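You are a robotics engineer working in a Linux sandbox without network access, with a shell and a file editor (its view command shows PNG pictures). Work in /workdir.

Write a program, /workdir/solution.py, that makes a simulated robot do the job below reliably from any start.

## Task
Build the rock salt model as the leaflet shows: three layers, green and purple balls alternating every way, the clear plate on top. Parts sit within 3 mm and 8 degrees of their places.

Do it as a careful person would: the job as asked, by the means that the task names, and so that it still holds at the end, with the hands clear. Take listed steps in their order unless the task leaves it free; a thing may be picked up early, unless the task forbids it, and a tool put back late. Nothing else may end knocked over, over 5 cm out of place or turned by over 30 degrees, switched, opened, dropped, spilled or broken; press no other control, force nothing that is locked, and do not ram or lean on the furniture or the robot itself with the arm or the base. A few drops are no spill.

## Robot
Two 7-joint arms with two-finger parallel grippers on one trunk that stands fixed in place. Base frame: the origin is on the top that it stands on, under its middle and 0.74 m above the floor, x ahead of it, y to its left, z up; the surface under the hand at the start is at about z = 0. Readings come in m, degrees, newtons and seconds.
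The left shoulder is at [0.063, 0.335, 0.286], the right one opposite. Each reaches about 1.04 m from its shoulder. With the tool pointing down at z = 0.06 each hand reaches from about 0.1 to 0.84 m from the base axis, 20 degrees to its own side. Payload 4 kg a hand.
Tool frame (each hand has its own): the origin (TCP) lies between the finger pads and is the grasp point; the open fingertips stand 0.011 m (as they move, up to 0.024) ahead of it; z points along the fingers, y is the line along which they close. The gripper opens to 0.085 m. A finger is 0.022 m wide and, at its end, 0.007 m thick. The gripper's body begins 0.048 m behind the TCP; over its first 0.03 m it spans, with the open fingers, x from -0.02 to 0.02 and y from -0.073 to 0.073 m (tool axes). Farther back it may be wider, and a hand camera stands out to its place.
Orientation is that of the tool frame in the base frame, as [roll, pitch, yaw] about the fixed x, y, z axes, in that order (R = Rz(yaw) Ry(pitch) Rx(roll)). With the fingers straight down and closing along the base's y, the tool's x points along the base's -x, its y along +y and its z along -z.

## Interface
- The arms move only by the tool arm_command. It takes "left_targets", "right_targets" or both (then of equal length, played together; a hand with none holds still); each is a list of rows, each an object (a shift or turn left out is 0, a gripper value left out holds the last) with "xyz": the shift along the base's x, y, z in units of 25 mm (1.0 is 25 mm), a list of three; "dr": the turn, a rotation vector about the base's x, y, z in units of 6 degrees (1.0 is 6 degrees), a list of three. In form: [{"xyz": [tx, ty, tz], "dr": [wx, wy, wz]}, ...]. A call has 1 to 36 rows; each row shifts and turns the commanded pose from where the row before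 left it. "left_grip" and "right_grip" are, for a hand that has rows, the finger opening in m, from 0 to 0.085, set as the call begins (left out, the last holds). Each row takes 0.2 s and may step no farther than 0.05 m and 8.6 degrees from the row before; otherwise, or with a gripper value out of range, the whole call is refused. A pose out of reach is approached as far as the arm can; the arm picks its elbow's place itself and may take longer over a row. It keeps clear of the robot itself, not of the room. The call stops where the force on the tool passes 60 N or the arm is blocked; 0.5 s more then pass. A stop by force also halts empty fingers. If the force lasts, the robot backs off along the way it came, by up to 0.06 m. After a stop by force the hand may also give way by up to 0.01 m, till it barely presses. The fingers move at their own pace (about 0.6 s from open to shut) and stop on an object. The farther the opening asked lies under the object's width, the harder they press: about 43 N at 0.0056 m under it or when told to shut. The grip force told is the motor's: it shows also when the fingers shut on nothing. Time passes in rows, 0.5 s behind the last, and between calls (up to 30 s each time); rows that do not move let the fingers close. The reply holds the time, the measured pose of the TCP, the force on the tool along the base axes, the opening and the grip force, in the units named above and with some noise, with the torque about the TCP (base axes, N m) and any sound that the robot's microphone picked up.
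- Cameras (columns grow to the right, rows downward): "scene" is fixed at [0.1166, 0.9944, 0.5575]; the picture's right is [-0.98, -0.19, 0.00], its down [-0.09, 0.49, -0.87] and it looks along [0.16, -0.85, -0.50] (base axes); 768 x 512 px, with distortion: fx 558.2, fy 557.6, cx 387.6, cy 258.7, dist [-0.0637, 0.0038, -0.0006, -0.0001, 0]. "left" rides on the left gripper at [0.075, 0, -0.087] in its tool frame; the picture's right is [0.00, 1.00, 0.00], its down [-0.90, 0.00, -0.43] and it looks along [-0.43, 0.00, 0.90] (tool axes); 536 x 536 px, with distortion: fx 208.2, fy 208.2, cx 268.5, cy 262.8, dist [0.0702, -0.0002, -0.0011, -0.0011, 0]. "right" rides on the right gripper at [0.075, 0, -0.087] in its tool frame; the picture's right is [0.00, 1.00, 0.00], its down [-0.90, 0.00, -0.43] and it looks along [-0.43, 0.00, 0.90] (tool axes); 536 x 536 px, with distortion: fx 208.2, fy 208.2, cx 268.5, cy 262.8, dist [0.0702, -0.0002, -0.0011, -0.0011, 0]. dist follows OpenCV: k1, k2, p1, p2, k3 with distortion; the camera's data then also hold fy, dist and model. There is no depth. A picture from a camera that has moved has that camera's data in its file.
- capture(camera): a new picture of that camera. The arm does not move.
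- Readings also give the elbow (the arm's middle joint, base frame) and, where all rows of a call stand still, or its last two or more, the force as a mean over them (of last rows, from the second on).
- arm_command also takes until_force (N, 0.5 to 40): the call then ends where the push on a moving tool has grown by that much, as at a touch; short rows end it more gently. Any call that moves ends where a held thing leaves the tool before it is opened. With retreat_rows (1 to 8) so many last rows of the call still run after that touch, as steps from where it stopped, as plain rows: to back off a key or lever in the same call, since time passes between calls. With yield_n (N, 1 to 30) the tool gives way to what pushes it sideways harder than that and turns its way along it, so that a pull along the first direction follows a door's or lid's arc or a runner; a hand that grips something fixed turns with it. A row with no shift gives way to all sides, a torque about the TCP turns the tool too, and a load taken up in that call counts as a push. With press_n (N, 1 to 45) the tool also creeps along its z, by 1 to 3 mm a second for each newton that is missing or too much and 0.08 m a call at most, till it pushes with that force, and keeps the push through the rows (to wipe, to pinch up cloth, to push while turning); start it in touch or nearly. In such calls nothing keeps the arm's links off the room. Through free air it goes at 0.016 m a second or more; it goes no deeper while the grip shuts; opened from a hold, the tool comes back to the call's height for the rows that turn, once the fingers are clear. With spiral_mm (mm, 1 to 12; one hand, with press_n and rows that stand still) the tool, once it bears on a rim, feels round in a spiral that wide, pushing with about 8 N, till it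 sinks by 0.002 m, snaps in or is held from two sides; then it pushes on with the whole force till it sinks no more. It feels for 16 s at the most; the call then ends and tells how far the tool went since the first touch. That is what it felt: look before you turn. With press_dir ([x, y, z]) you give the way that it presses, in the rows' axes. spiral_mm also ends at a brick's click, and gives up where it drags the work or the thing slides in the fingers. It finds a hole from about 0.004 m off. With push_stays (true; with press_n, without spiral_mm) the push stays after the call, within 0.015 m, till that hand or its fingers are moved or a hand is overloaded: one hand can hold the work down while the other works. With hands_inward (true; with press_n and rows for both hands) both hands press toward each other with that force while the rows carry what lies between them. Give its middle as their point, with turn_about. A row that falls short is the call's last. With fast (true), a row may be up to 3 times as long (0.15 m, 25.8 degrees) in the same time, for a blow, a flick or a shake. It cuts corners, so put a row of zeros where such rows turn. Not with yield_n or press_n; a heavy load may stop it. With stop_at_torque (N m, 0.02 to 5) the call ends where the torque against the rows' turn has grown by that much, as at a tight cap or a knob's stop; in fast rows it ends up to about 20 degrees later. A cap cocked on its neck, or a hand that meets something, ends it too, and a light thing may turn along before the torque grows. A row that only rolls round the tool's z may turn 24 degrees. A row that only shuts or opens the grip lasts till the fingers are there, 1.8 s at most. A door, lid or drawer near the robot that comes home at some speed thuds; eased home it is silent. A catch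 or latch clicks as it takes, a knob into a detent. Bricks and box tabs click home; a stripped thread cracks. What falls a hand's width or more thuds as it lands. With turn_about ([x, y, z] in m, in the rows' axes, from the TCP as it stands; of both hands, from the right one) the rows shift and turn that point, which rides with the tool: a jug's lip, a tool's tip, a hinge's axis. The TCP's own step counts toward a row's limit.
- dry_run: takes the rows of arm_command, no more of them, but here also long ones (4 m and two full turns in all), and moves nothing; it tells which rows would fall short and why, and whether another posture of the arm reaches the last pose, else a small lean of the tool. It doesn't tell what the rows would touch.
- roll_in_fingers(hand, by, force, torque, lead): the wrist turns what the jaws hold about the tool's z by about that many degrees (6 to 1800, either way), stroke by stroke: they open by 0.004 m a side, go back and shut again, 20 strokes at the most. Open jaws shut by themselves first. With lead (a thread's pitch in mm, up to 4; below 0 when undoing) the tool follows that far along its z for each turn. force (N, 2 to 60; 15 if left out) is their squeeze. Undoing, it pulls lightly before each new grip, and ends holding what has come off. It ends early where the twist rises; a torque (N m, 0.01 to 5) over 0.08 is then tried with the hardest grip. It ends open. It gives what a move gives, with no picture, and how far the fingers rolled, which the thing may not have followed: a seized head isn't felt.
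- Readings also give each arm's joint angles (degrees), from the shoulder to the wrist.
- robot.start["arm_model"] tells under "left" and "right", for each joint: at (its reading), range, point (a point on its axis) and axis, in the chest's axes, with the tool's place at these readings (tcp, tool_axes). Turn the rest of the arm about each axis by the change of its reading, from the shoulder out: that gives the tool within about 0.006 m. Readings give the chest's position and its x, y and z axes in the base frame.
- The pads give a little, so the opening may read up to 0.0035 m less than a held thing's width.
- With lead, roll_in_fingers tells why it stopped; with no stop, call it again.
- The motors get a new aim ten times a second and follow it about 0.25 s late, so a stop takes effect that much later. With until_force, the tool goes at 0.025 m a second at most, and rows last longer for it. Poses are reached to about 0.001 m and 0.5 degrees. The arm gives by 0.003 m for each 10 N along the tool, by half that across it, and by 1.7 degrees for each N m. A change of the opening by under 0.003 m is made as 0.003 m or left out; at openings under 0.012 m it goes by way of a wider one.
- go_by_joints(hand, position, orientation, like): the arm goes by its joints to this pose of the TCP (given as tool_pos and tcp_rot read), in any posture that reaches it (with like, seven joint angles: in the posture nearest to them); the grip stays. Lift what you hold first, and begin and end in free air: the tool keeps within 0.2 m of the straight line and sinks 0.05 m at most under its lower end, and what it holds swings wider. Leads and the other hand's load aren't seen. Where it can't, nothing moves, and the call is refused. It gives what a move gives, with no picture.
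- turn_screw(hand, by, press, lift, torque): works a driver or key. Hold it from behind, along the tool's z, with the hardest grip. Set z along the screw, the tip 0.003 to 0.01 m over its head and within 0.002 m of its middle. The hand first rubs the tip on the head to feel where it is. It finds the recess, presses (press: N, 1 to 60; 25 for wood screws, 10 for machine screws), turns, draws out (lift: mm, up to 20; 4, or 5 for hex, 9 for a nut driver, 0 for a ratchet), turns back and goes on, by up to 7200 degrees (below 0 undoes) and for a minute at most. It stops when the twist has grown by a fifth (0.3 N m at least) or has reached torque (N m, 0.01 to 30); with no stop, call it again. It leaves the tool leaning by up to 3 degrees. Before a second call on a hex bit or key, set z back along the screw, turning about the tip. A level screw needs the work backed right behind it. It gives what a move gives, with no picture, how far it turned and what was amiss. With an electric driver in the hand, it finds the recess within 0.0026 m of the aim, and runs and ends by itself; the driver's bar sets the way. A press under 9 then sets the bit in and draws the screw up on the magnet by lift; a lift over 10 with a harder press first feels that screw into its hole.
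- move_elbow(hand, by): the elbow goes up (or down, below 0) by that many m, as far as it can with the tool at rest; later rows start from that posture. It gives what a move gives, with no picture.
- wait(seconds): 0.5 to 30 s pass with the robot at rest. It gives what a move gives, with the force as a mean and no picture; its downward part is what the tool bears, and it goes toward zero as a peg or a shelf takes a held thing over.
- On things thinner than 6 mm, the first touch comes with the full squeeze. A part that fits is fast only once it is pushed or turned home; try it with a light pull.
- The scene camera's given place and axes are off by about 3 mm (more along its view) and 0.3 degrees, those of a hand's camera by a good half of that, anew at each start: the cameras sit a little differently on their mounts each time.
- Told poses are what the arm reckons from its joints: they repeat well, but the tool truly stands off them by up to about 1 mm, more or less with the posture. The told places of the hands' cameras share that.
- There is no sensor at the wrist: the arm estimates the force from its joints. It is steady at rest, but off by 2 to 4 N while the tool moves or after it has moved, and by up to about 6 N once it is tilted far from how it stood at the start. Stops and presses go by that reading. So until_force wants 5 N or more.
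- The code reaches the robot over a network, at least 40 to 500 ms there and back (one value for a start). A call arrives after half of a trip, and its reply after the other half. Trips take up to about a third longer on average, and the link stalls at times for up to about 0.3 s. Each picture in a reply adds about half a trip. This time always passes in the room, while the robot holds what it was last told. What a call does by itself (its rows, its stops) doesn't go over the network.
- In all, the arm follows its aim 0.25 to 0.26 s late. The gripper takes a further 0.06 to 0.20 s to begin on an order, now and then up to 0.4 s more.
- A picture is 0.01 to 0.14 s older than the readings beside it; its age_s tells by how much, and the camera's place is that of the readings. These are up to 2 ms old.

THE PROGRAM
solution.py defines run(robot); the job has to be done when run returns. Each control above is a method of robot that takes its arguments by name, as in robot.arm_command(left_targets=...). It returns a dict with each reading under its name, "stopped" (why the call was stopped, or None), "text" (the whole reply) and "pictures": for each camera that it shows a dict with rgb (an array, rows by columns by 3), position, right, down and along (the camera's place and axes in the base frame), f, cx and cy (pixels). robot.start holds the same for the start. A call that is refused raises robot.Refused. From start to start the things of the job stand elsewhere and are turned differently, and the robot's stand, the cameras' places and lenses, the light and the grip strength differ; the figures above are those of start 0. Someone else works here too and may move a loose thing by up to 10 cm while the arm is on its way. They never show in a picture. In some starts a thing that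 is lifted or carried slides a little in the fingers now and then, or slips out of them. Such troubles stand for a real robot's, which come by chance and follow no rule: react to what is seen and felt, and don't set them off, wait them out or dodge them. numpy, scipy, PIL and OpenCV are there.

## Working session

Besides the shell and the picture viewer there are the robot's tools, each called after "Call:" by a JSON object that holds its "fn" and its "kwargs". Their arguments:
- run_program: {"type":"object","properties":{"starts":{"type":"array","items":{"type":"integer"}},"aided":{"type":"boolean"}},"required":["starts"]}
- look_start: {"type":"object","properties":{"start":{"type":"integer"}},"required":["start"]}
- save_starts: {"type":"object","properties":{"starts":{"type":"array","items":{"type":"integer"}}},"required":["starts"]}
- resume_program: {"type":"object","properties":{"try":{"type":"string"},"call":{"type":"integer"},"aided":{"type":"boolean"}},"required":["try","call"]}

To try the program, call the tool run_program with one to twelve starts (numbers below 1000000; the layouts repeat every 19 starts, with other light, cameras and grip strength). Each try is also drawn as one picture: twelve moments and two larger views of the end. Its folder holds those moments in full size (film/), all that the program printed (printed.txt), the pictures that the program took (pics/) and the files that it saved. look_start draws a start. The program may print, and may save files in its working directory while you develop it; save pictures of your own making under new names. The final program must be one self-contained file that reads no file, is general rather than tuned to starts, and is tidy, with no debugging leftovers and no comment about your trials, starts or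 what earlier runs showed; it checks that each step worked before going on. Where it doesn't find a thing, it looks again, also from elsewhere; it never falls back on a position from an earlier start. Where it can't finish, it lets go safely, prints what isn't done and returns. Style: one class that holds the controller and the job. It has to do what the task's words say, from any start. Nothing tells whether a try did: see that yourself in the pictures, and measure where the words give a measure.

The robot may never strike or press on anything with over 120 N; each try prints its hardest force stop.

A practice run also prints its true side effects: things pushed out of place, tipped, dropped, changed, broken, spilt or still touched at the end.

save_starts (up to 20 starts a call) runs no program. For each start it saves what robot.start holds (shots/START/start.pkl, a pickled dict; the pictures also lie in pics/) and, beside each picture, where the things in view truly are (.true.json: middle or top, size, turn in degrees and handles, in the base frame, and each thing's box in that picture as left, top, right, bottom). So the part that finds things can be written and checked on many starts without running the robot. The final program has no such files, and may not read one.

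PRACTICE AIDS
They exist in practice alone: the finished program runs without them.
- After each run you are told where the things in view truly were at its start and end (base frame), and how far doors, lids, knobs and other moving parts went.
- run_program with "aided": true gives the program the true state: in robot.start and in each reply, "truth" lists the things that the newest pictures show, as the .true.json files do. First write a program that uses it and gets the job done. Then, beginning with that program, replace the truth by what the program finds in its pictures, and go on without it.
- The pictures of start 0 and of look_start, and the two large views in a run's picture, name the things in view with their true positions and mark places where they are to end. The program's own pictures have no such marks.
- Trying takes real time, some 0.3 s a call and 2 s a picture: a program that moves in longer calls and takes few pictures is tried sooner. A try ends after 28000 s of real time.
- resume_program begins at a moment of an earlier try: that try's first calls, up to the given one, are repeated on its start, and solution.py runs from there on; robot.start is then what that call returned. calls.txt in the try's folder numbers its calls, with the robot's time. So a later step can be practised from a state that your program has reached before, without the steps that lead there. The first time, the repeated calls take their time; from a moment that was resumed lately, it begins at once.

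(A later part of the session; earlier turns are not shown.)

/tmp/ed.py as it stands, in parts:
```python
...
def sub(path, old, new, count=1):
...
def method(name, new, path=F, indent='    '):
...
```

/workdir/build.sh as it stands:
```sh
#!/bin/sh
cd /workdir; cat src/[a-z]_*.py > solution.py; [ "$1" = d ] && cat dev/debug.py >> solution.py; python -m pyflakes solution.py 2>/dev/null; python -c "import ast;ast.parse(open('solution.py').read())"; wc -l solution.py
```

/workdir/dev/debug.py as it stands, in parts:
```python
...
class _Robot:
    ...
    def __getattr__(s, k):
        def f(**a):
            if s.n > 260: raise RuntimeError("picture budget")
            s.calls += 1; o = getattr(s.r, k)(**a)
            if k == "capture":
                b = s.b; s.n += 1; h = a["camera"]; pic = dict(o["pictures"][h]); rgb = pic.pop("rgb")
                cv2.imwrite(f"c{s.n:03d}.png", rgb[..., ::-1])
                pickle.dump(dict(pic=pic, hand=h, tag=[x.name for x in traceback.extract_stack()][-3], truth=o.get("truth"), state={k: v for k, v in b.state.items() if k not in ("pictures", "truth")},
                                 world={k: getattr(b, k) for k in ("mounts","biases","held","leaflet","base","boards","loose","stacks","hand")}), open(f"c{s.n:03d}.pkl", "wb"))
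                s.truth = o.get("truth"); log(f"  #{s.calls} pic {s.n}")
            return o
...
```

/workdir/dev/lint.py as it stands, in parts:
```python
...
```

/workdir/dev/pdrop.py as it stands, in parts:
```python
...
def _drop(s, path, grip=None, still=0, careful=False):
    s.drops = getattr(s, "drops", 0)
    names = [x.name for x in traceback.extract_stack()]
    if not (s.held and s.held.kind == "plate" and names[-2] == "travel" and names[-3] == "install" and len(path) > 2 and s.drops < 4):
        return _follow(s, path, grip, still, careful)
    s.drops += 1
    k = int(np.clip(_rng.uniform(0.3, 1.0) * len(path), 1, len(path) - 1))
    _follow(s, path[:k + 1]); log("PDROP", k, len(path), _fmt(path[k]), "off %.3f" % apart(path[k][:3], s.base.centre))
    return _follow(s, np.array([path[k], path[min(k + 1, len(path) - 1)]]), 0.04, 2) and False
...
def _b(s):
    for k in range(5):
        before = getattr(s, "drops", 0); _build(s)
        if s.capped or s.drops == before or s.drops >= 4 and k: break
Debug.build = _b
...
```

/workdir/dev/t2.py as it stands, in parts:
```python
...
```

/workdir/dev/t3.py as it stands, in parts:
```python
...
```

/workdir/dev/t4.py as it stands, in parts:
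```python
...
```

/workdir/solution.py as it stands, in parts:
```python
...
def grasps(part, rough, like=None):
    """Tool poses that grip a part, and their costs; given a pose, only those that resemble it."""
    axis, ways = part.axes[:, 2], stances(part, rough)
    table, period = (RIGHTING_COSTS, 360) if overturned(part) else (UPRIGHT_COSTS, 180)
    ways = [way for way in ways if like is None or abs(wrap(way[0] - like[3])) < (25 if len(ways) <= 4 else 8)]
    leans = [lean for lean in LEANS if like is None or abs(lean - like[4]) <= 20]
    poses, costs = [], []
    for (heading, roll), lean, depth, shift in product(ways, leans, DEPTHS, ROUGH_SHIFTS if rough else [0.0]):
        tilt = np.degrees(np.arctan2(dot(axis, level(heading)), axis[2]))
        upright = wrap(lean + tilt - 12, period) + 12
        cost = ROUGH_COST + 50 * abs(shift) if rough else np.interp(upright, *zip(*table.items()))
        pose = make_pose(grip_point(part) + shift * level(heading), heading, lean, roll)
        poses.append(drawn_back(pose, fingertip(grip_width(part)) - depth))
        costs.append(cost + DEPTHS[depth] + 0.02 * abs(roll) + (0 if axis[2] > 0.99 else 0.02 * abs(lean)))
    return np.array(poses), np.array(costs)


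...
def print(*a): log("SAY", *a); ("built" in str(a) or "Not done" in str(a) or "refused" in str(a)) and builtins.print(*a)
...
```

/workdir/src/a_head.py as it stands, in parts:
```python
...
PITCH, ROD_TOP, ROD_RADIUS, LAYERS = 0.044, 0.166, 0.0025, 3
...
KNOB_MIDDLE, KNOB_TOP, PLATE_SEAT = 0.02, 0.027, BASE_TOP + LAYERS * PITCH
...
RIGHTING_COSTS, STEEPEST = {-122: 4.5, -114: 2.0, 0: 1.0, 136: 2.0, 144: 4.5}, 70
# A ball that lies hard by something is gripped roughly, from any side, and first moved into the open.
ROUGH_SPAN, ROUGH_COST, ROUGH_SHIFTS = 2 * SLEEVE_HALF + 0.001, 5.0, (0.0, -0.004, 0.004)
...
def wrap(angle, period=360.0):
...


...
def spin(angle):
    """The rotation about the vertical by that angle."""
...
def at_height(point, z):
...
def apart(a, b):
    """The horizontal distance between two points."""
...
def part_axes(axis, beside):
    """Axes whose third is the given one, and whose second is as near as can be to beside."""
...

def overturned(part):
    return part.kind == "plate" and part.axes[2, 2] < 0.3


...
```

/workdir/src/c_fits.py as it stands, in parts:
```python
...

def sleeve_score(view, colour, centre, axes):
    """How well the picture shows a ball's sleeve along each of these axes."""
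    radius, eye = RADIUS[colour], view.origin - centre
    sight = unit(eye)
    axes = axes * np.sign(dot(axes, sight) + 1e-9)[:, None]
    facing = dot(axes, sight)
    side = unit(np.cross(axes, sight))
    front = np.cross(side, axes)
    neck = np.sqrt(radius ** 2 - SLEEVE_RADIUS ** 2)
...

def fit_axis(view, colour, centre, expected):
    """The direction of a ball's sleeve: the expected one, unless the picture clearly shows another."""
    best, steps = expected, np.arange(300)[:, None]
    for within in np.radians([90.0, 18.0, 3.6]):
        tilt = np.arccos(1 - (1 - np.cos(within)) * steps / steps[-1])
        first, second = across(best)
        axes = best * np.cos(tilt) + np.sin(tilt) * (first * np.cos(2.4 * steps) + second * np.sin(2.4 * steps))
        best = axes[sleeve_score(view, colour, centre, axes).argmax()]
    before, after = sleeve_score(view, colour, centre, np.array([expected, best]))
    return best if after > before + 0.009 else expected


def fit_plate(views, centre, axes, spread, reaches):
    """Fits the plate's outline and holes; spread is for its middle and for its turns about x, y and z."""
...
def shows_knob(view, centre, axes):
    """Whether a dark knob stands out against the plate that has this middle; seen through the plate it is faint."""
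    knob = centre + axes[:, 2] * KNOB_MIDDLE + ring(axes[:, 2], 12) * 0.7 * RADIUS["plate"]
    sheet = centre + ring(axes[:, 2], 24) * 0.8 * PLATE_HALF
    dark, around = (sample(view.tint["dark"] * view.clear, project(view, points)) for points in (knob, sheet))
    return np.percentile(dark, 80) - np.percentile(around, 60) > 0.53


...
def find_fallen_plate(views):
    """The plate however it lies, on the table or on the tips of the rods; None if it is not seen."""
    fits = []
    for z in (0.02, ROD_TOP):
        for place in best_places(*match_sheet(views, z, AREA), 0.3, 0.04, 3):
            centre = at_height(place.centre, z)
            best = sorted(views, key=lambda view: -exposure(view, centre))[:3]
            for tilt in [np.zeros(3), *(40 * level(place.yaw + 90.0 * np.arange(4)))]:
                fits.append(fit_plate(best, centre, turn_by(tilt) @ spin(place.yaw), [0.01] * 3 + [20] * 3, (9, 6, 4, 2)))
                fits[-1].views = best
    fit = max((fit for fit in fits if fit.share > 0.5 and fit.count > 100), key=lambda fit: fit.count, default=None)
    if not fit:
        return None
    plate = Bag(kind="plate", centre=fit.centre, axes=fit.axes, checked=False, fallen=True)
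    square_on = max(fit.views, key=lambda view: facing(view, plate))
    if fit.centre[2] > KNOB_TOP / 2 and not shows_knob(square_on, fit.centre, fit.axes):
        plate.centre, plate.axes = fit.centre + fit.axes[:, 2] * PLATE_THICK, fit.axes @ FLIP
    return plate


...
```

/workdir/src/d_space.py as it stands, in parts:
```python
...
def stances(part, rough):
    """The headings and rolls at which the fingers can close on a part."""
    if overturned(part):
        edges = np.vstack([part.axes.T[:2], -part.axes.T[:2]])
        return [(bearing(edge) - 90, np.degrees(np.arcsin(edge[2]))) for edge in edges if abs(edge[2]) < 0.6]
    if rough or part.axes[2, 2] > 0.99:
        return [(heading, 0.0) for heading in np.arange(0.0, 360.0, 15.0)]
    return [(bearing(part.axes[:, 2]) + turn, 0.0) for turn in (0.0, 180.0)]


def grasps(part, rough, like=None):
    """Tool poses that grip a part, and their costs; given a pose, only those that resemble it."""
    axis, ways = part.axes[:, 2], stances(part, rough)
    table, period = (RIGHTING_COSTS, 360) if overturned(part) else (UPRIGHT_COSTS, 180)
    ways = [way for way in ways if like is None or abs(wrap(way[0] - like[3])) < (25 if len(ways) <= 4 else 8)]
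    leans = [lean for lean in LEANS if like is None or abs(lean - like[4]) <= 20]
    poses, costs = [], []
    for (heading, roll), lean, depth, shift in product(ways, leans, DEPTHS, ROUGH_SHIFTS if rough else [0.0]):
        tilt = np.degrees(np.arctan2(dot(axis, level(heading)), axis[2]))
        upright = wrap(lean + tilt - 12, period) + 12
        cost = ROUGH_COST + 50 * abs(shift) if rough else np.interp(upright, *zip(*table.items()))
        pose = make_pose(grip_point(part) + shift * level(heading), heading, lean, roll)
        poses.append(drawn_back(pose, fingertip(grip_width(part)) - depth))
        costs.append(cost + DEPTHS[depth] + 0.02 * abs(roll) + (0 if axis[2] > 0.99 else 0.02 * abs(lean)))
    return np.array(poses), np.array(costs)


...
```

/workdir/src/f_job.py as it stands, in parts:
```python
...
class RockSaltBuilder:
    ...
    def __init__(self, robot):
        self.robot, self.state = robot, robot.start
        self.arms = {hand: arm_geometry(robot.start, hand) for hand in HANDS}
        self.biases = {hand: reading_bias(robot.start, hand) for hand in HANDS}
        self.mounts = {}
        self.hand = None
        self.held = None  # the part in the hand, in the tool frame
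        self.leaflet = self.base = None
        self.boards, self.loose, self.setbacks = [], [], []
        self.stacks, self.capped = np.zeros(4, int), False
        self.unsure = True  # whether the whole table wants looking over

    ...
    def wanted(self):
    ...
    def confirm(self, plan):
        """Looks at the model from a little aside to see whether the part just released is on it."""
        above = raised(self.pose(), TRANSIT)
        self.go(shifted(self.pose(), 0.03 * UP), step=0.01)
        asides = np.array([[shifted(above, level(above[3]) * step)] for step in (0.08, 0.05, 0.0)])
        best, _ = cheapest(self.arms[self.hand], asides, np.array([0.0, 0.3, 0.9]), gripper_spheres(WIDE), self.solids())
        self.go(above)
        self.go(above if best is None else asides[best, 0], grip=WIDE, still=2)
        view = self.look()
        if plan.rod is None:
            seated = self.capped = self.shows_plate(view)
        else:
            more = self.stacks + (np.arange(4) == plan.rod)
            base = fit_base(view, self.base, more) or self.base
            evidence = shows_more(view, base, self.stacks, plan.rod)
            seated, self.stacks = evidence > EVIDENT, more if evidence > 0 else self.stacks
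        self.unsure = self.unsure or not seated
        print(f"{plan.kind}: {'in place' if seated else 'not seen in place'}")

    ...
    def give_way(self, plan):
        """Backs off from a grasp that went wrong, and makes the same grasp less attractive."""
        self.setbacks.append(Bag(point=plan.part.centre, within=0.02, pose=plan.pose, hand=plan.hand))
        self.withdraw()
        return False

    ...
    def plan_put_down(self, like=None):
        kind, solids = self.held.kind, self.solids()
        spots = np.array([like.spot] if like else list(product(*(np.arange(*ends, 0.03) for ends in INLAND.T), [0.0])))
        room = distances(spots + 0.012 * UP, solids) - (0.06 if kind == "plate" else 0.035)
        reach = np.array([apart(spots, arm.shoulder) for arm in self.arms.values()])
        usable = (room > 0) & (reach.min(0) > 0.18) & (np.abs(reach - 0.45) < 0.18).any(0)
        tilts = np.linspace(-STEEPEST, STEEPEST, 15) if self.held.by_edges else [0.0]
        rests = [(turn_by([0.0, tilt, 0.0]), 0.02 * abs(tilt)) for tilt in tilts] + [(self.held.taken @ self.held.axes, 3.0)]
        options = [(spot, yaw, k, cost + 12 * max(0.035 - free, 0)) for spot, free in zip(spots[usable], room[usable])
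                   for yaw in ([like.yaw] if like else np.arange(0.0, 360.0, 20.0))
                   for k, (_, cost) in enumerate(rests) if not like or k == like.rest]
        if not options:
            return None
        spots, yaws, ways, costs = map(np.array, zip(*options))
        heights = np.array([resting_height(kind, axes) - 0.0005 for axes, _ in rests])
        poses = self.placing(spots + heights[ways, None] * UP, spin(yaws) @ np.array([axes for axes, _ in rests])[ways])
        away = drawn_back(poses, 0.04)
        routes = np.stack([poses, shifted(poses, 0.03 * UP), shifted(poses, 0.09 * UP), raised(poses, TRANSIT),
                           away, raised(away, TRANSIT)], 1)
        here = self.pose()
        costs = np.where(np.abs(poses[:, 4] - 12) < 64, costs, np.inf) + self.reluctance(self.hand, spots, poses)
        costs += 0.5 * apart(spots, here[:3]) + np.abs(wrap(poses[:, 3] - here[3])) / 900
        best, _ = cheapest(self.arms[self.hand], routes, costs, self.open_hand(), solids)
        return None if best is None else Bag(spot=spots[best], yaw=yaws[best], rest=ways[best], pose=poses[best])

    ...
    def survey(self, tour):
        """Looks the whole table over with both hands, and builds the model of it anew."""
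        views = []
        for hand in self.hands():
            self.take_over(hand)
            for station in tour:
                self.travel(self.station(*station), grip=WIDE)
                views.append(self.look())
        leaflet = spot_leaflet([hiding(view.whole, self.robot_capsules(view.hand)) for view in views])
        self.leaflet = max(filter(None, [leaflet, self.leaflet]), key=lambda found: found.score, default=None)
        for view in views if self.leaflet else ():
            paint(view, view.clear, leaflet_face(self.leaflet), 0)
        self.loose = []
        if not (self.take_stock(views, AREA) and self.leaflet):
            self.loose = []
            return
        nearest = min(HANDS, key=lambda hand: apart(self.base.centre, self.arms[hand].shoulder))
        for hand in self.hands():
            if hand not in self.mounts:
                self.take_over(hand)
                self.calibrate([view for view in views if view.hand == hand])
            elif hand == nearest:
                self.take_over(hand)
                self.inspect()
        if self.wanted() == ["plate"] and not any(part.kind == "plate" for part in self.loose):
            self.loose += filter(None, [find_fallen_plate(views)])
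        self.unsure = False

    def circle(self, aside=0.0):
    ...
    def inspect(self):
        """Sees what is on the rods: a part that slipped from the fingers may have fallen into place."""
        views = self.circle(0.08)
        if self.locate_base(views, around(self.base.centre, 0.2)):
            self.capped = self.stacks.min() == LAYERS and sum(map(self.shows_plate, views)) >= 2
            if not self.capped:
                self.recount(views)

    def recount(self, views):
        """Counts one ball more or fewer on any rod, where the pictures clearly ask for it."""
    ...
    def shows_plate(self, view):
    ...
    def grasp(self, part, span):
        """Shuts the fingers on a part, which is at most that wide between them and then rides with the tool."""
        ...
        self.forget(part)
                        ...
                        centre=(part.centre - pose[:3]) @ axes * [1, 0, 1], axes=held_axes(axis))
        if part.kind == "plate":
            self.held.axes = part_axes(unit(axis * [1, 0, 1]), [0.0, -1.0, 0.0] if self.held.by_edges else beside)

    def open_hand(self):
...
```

```bash
cd /workdir && cp -r src /tmp/src_030 && cat > /tmp/e1.py <<'EOF'
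exec(open('/tmp/ed.py').read())
sub(F,'''        self.stacks, self.capped = np.zeros(4, int), False
''','''        self.stacks = np.zeros(4, int)  # how many balls each rod bears
        self.capping = self.capped = False  # whether the plate has been taken up, and whether it is in place
''')
sub(F,'''            seated = self.capped = self.shows_plate(view)
''','''            seated = self.capped = not self.unsure and self.shows_plate([view])
''')
sub(F,'''        if self.wanted() == ["plate"] and not any(part.kind == "plate" for part in self.loose):
            self.loose += filter(None, [find_fallen_plate(views)])
        self.unsure = False
''','''        fallen = self.wanted() == ["plate"] and find_fallen_plate(views)
        balls = [part for part in self.loose if part.kind != "plate"]
        if fallen and (len(balls) == len(self.loose) or not upright(fallen)):
            self.loose = balls + [fallen]
        self.unsure = False
''')
sub(F,'''            self.capped = self.stacks.min() == LAYERS and sum(map(self.shows_plate, views)) >= 2
            if not self.capped:
                self.recount(views)
''','''            self.capped = self.stacks.min() == LAYERS and self.shows_plate(views)
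            if not self.capping:
                self.recount(views)
''')
method('shows_plate','''    def shows_plate(self, views):
        """Whether the plate lies on the top layer."""
        seat_centre = at_height(self.base.centre, PLATE_SEAT)
        fit = fit_plate(views, seat_centre, spin(self.base.yaw), [0.002, 0.002, 0.002, 2, 2, 2], (7, 4, 2))
        return bool(fit.share > 0.5 and np.linalg.norm(fit.centre - seat_centre) < 0.006)
''')
sub(F,'''        if part.kind == "plate":
            self.held.axes = part_axes(''','''        if part.kind == "plate":
            self.capping = True
            self.held.axes = part_axes(''')
sub(F,'''        self.setbacks.append(Bag(point=plan.part.centre, within=0.02, pose=plan.pose, hand=plan.hand))
''','''        self.setbacks.append(Bag(point=plan.part.centre, within=0.02, pose=plan.pose, hand=plan.hand))
        self.unsure = self.unsure or plan.part.kind == "plate"
''')
sub(A,'''def overturned(part):''','''def upright(part):
    return part.axes[2, 2] > 0.99


def overturned(part):''')
sub(D,'''    if rough or part.axes[2, 2] > 0.99:''','''    if rough or upright(part):''')
sub(D,'''(0 if axis[2] > 0.99 else 0.02 * abs(lean))''','''(0 if upright(part) else 0.02 * abs(lean))''')
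sub(C,'''    if fit.centre[2] > KNOB_TOP / 2 and not shows_knob(square_on, fit.centre, fit.axes):''',
'''    if KNOB_TOP / 2 < fit.centre[2] < PLATE_SEAT / 2 and not shows_knob(square_on, fit.centre, fit.axes):''')
sub(F,'''        costs += 0.5 * apart(spots, here[:3]) + np.abs(wrap(poses[:, 3] - here[3])) / 900
''','''        costs += 0.5 * apart(spots, here[:3]) + np.abs(wrap(poses[:, 3] - here[3])) / 900
        costs += (ways == len(tilts)) * np.abs(wrap(yaws - NEW_SIDE)) / 120
''')
sub(A,'''# A ball that lies hard by''','''NEW_SIDE = 100.0  # turn given to a part that can only be put down as it lay, so that other grips offer themselves
# A ball that lies hard by''')
EOF
python /tmp/e1.py && ./build.sh && python dev/lint.py; grep -n "def confirm" -A22 src/f_job.py | head -5; python dev/t4.py 030_start125 118 | tail -1
```

```text
1658 solution.py
unused def __init__
131:    def confirm(self, plan):
132-        """Looks at the model from a little aside to see whether the part just released is on it."""
133-        above = raised(self.pose(), TRANSIT)
134-        self.go(shifted(self.pose(), 0.03 * UP), step=0.01)
135-        asides = np.array([[shifted(above, level(above[3]) * step)] for step in (0.08, 0.05, 0.0)])
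{'spot': array([0.18, 0.18, 0.  ]), 'yaw': np.float64(80.0), 'rest': np.int64(15), 'pose': array([   0.18,    0.18,    0.03, -144.93,   -9.8 ,    0.2 ])}
```

```bash
cd /workdir && (python dev/t3.py 030_start120 030_start124 > /tmp/a.txt 2>&1 &) ; python dev/t3.py 030_start126 030_start131 030_start121 2>&1 | cut -c1-220; sleep 3; cut -c1-220 /tmp/a.txt
```

```text
Traceback (most recent call last):
  File "/workdir/dev/t3.py", line 7, in <module>
    t0=time.process_time(); plan=b.plan_grasp(p)
                                 ~~~~~~~~~~~~^^^
  File "<string>", line 1208, in plan_grasp
  File "<string>", line 943, in best_plan
  File "<string>", line 1208, in <genexpr>
  File "<string>", line 1214, in plan_grip
  File "<string>", line 938, in grasps
TypeError: 'numpy.float64' object is not callable
Traceback (most recent call last):
  File "/workdir/dev/t3.py", line 7, in <module>
    t0=time.process_time(); plan=b.plan_grasp(p)
                                 ~~~~~~~~~~~~^^^
  File "<string>", line 1208, in plan_grasp
  File "<string>", line 943, in best_plan
  File "<string>", line 1208, in <genexpr>
  File "<string>", line 1214, in plan_grip
  File "<string>", line 938, in grasps
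TypeError: 'numpy.float64' object is not callable
```

```bash
cd /workdir && python - <<'EOF'
exec(open('/tmp/ed.py').read())
sub(D,'''        upright = wrap(lean + tilt - 12, period) + 12
''','''        final_lean = wrap(lean + tilt - 12, period) + 12
''')
sub(D,'''np.interp(upright, *zip''','''np.interp(final_lean, *zip''')
EOF
./build.sh; cat > dev/shadow.py <<'EOF'
import symtable,builtins
src=open('/workdir/solution.py').read(); top=symtable.symtable(src,'s','exec')
G={s.get_name() for s in top.get_symbols() if s.is_assigned() or s.is_imported() or s.is_namespace()}
def walk(t):
    for c in t.get_children():
        if c.get_type()=='function':
            for s in c.get_symbols():
                if s.is_local() and s.get_name() in G: print('shadow',c.get_name(),s.get_name())
                if s.is_global() and s.get_name() not in G and not hasattr(builtins,s.get_name()): print('UNDEFINED',c.get_name(),s.get_name())
        walk(c)
walk(top)
EOF
python dev/shadow.py; (python dev/t3.py 030_start120 030_start124 > /tmp/a.txt 2>&1 &) ; python dev/t3.py 030_start126 030_start131 030_start121 2>&1 | cut -c1-220; sleep 3; cut -c1-220 /tmp/a.txt
```

```text
1658 solution.py
shadow gripper_spheres y
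shadow gripper_spheres x
shadow project x
shadow project y
shadow errors x
shadow contours x
shadow contours x
shadow contours x
shadow contours x
shadow sleeve_score facing
shadow contours x
shadow shows_knob around
shadow station x
shadow station y
030_start126 base [0.46 0.03 0.  ] plate [ 0.37 -0.04  0.01] [-0.11 -0.24  0.96] ('left', array([ 0.37, -0.05,  0.05, 65.85, 10.  ,  0.  ]), np.float64(1.3350433334703424)) 0.1s
  held [ 1.82  0.   35.72] [-0.09  0.   -1.  ] install
  put (array([ 0.18, -0.18,  0.  ]), np.float64(20.0), np.int64(0), array([ 0.18, -0.18,  0.04, 57.29, -5.21,  0.  ])) 0.1s
030_start131 base [0.32 0.14 0.  ] plate [0.37 0.06 0.01] [ 0.05 -0.32  0.95] ('left', array([  0.38,   0.04,   0.05, -80.46, -20.  ,   0.  ]), np.float64(0.9721551796517953)) 0.1s
  held [ 0.4  0.  35.8] [-0.02  0.   -1.  ] install
  put (array([ 0.18, -0.12,  0.  ]), np.float64(20.0), np.int64(0), array([  0.18,  -0.12,   0.04, -72.67,  -1.15,   0.  ])) 0.0s
030_start121 base [0.25 0.18 0.  ] plate [0.25 0.18 0.17] [-0.01 -0.01  1.  ] ('right', array([  0.25,   0.18,   0.2 , 165.  ,   0.  ,   0.  ]), np.float64(0.24798097448385598)) 0.1s
  held [-0.04  0.   32.3 ] [ 0. -0. -1.] install
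  put (array([ 0.45, -0.27,  0.  ]), np.float64(60.0), np.int64(0), array([  0.45,  -0.27,   0.03, 137.08,   0.12,   0.  ])) 0.0s
030_start120 base [0.27 0.17 0.  ] plate [0.27 0.17 0.17] [-0.02 -0.11  0.99] ('right', array([  0.27,   0.16,   0.2 , 165.  ,   0.  ,   0.  ]), np.float64(0.29562347301014713)) 0.1s
  held [ 0.23  0.   35.68] [-0.01 -0.   -1.  ] install
  put (array([ 0.45, -0.06,  0.  ]), np.float64(40.0), np.int64(0), array([  0.45,  -0.06,   0.04, 167.25,  -0.65,   0.  ])) 0.0s
030_start124 base [0.33 0.06 0.  ] plate [0.33 0.06 0.17] [-0.24  0.25  0.94] ('right', array([  0.32,   0.07,   0.2 , 133.87, -20.  ,   0.  ]), np.float64(0.8032251884361143)) 0.1s
  held [-0.02  0.   35.8 ] [ 0. -0. -1.] install
  put (array([0.18, 0.09, 0.  ]), np.float64(80.0), np.int64(0), array([  0.18,   0.09,   0.04, 138.85,   0.05,   0.  ])) 0.1s
```

```bash
cd /workdir && python - <<'EOF'
import re
p='/workdir/src/c_fits.py'; s=open(p).read()
a=s.index('def sleeve_score'); b=s.index('def fit_axis')
s=s[:a]+re.sub(r'\bfacing\b','end_on',s[a:b])+s[b:]
s=s.replace('dark, around = (','dark, bare = (').replace('np.percentile(around, 60)','np.percentile(bare, 60)')
open(p,'w').write(s)
EOF
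sed -i 's/s.drops < 4/s.drops < 3/g; s/s.drops >= 4/s.drops >= 3/' dev/pdrop.py; ./build.sh; python dev/shadow.py | grep -v " [xy]$"; python dev/lint.py; ./build.sh d && sed -i 's/s.n > 260/s.n > 300/' solution.py && cat dev/pdrop.py >> solution.py
```

```text
1658 solution.py
unused def __init__
1734 solution.py
```

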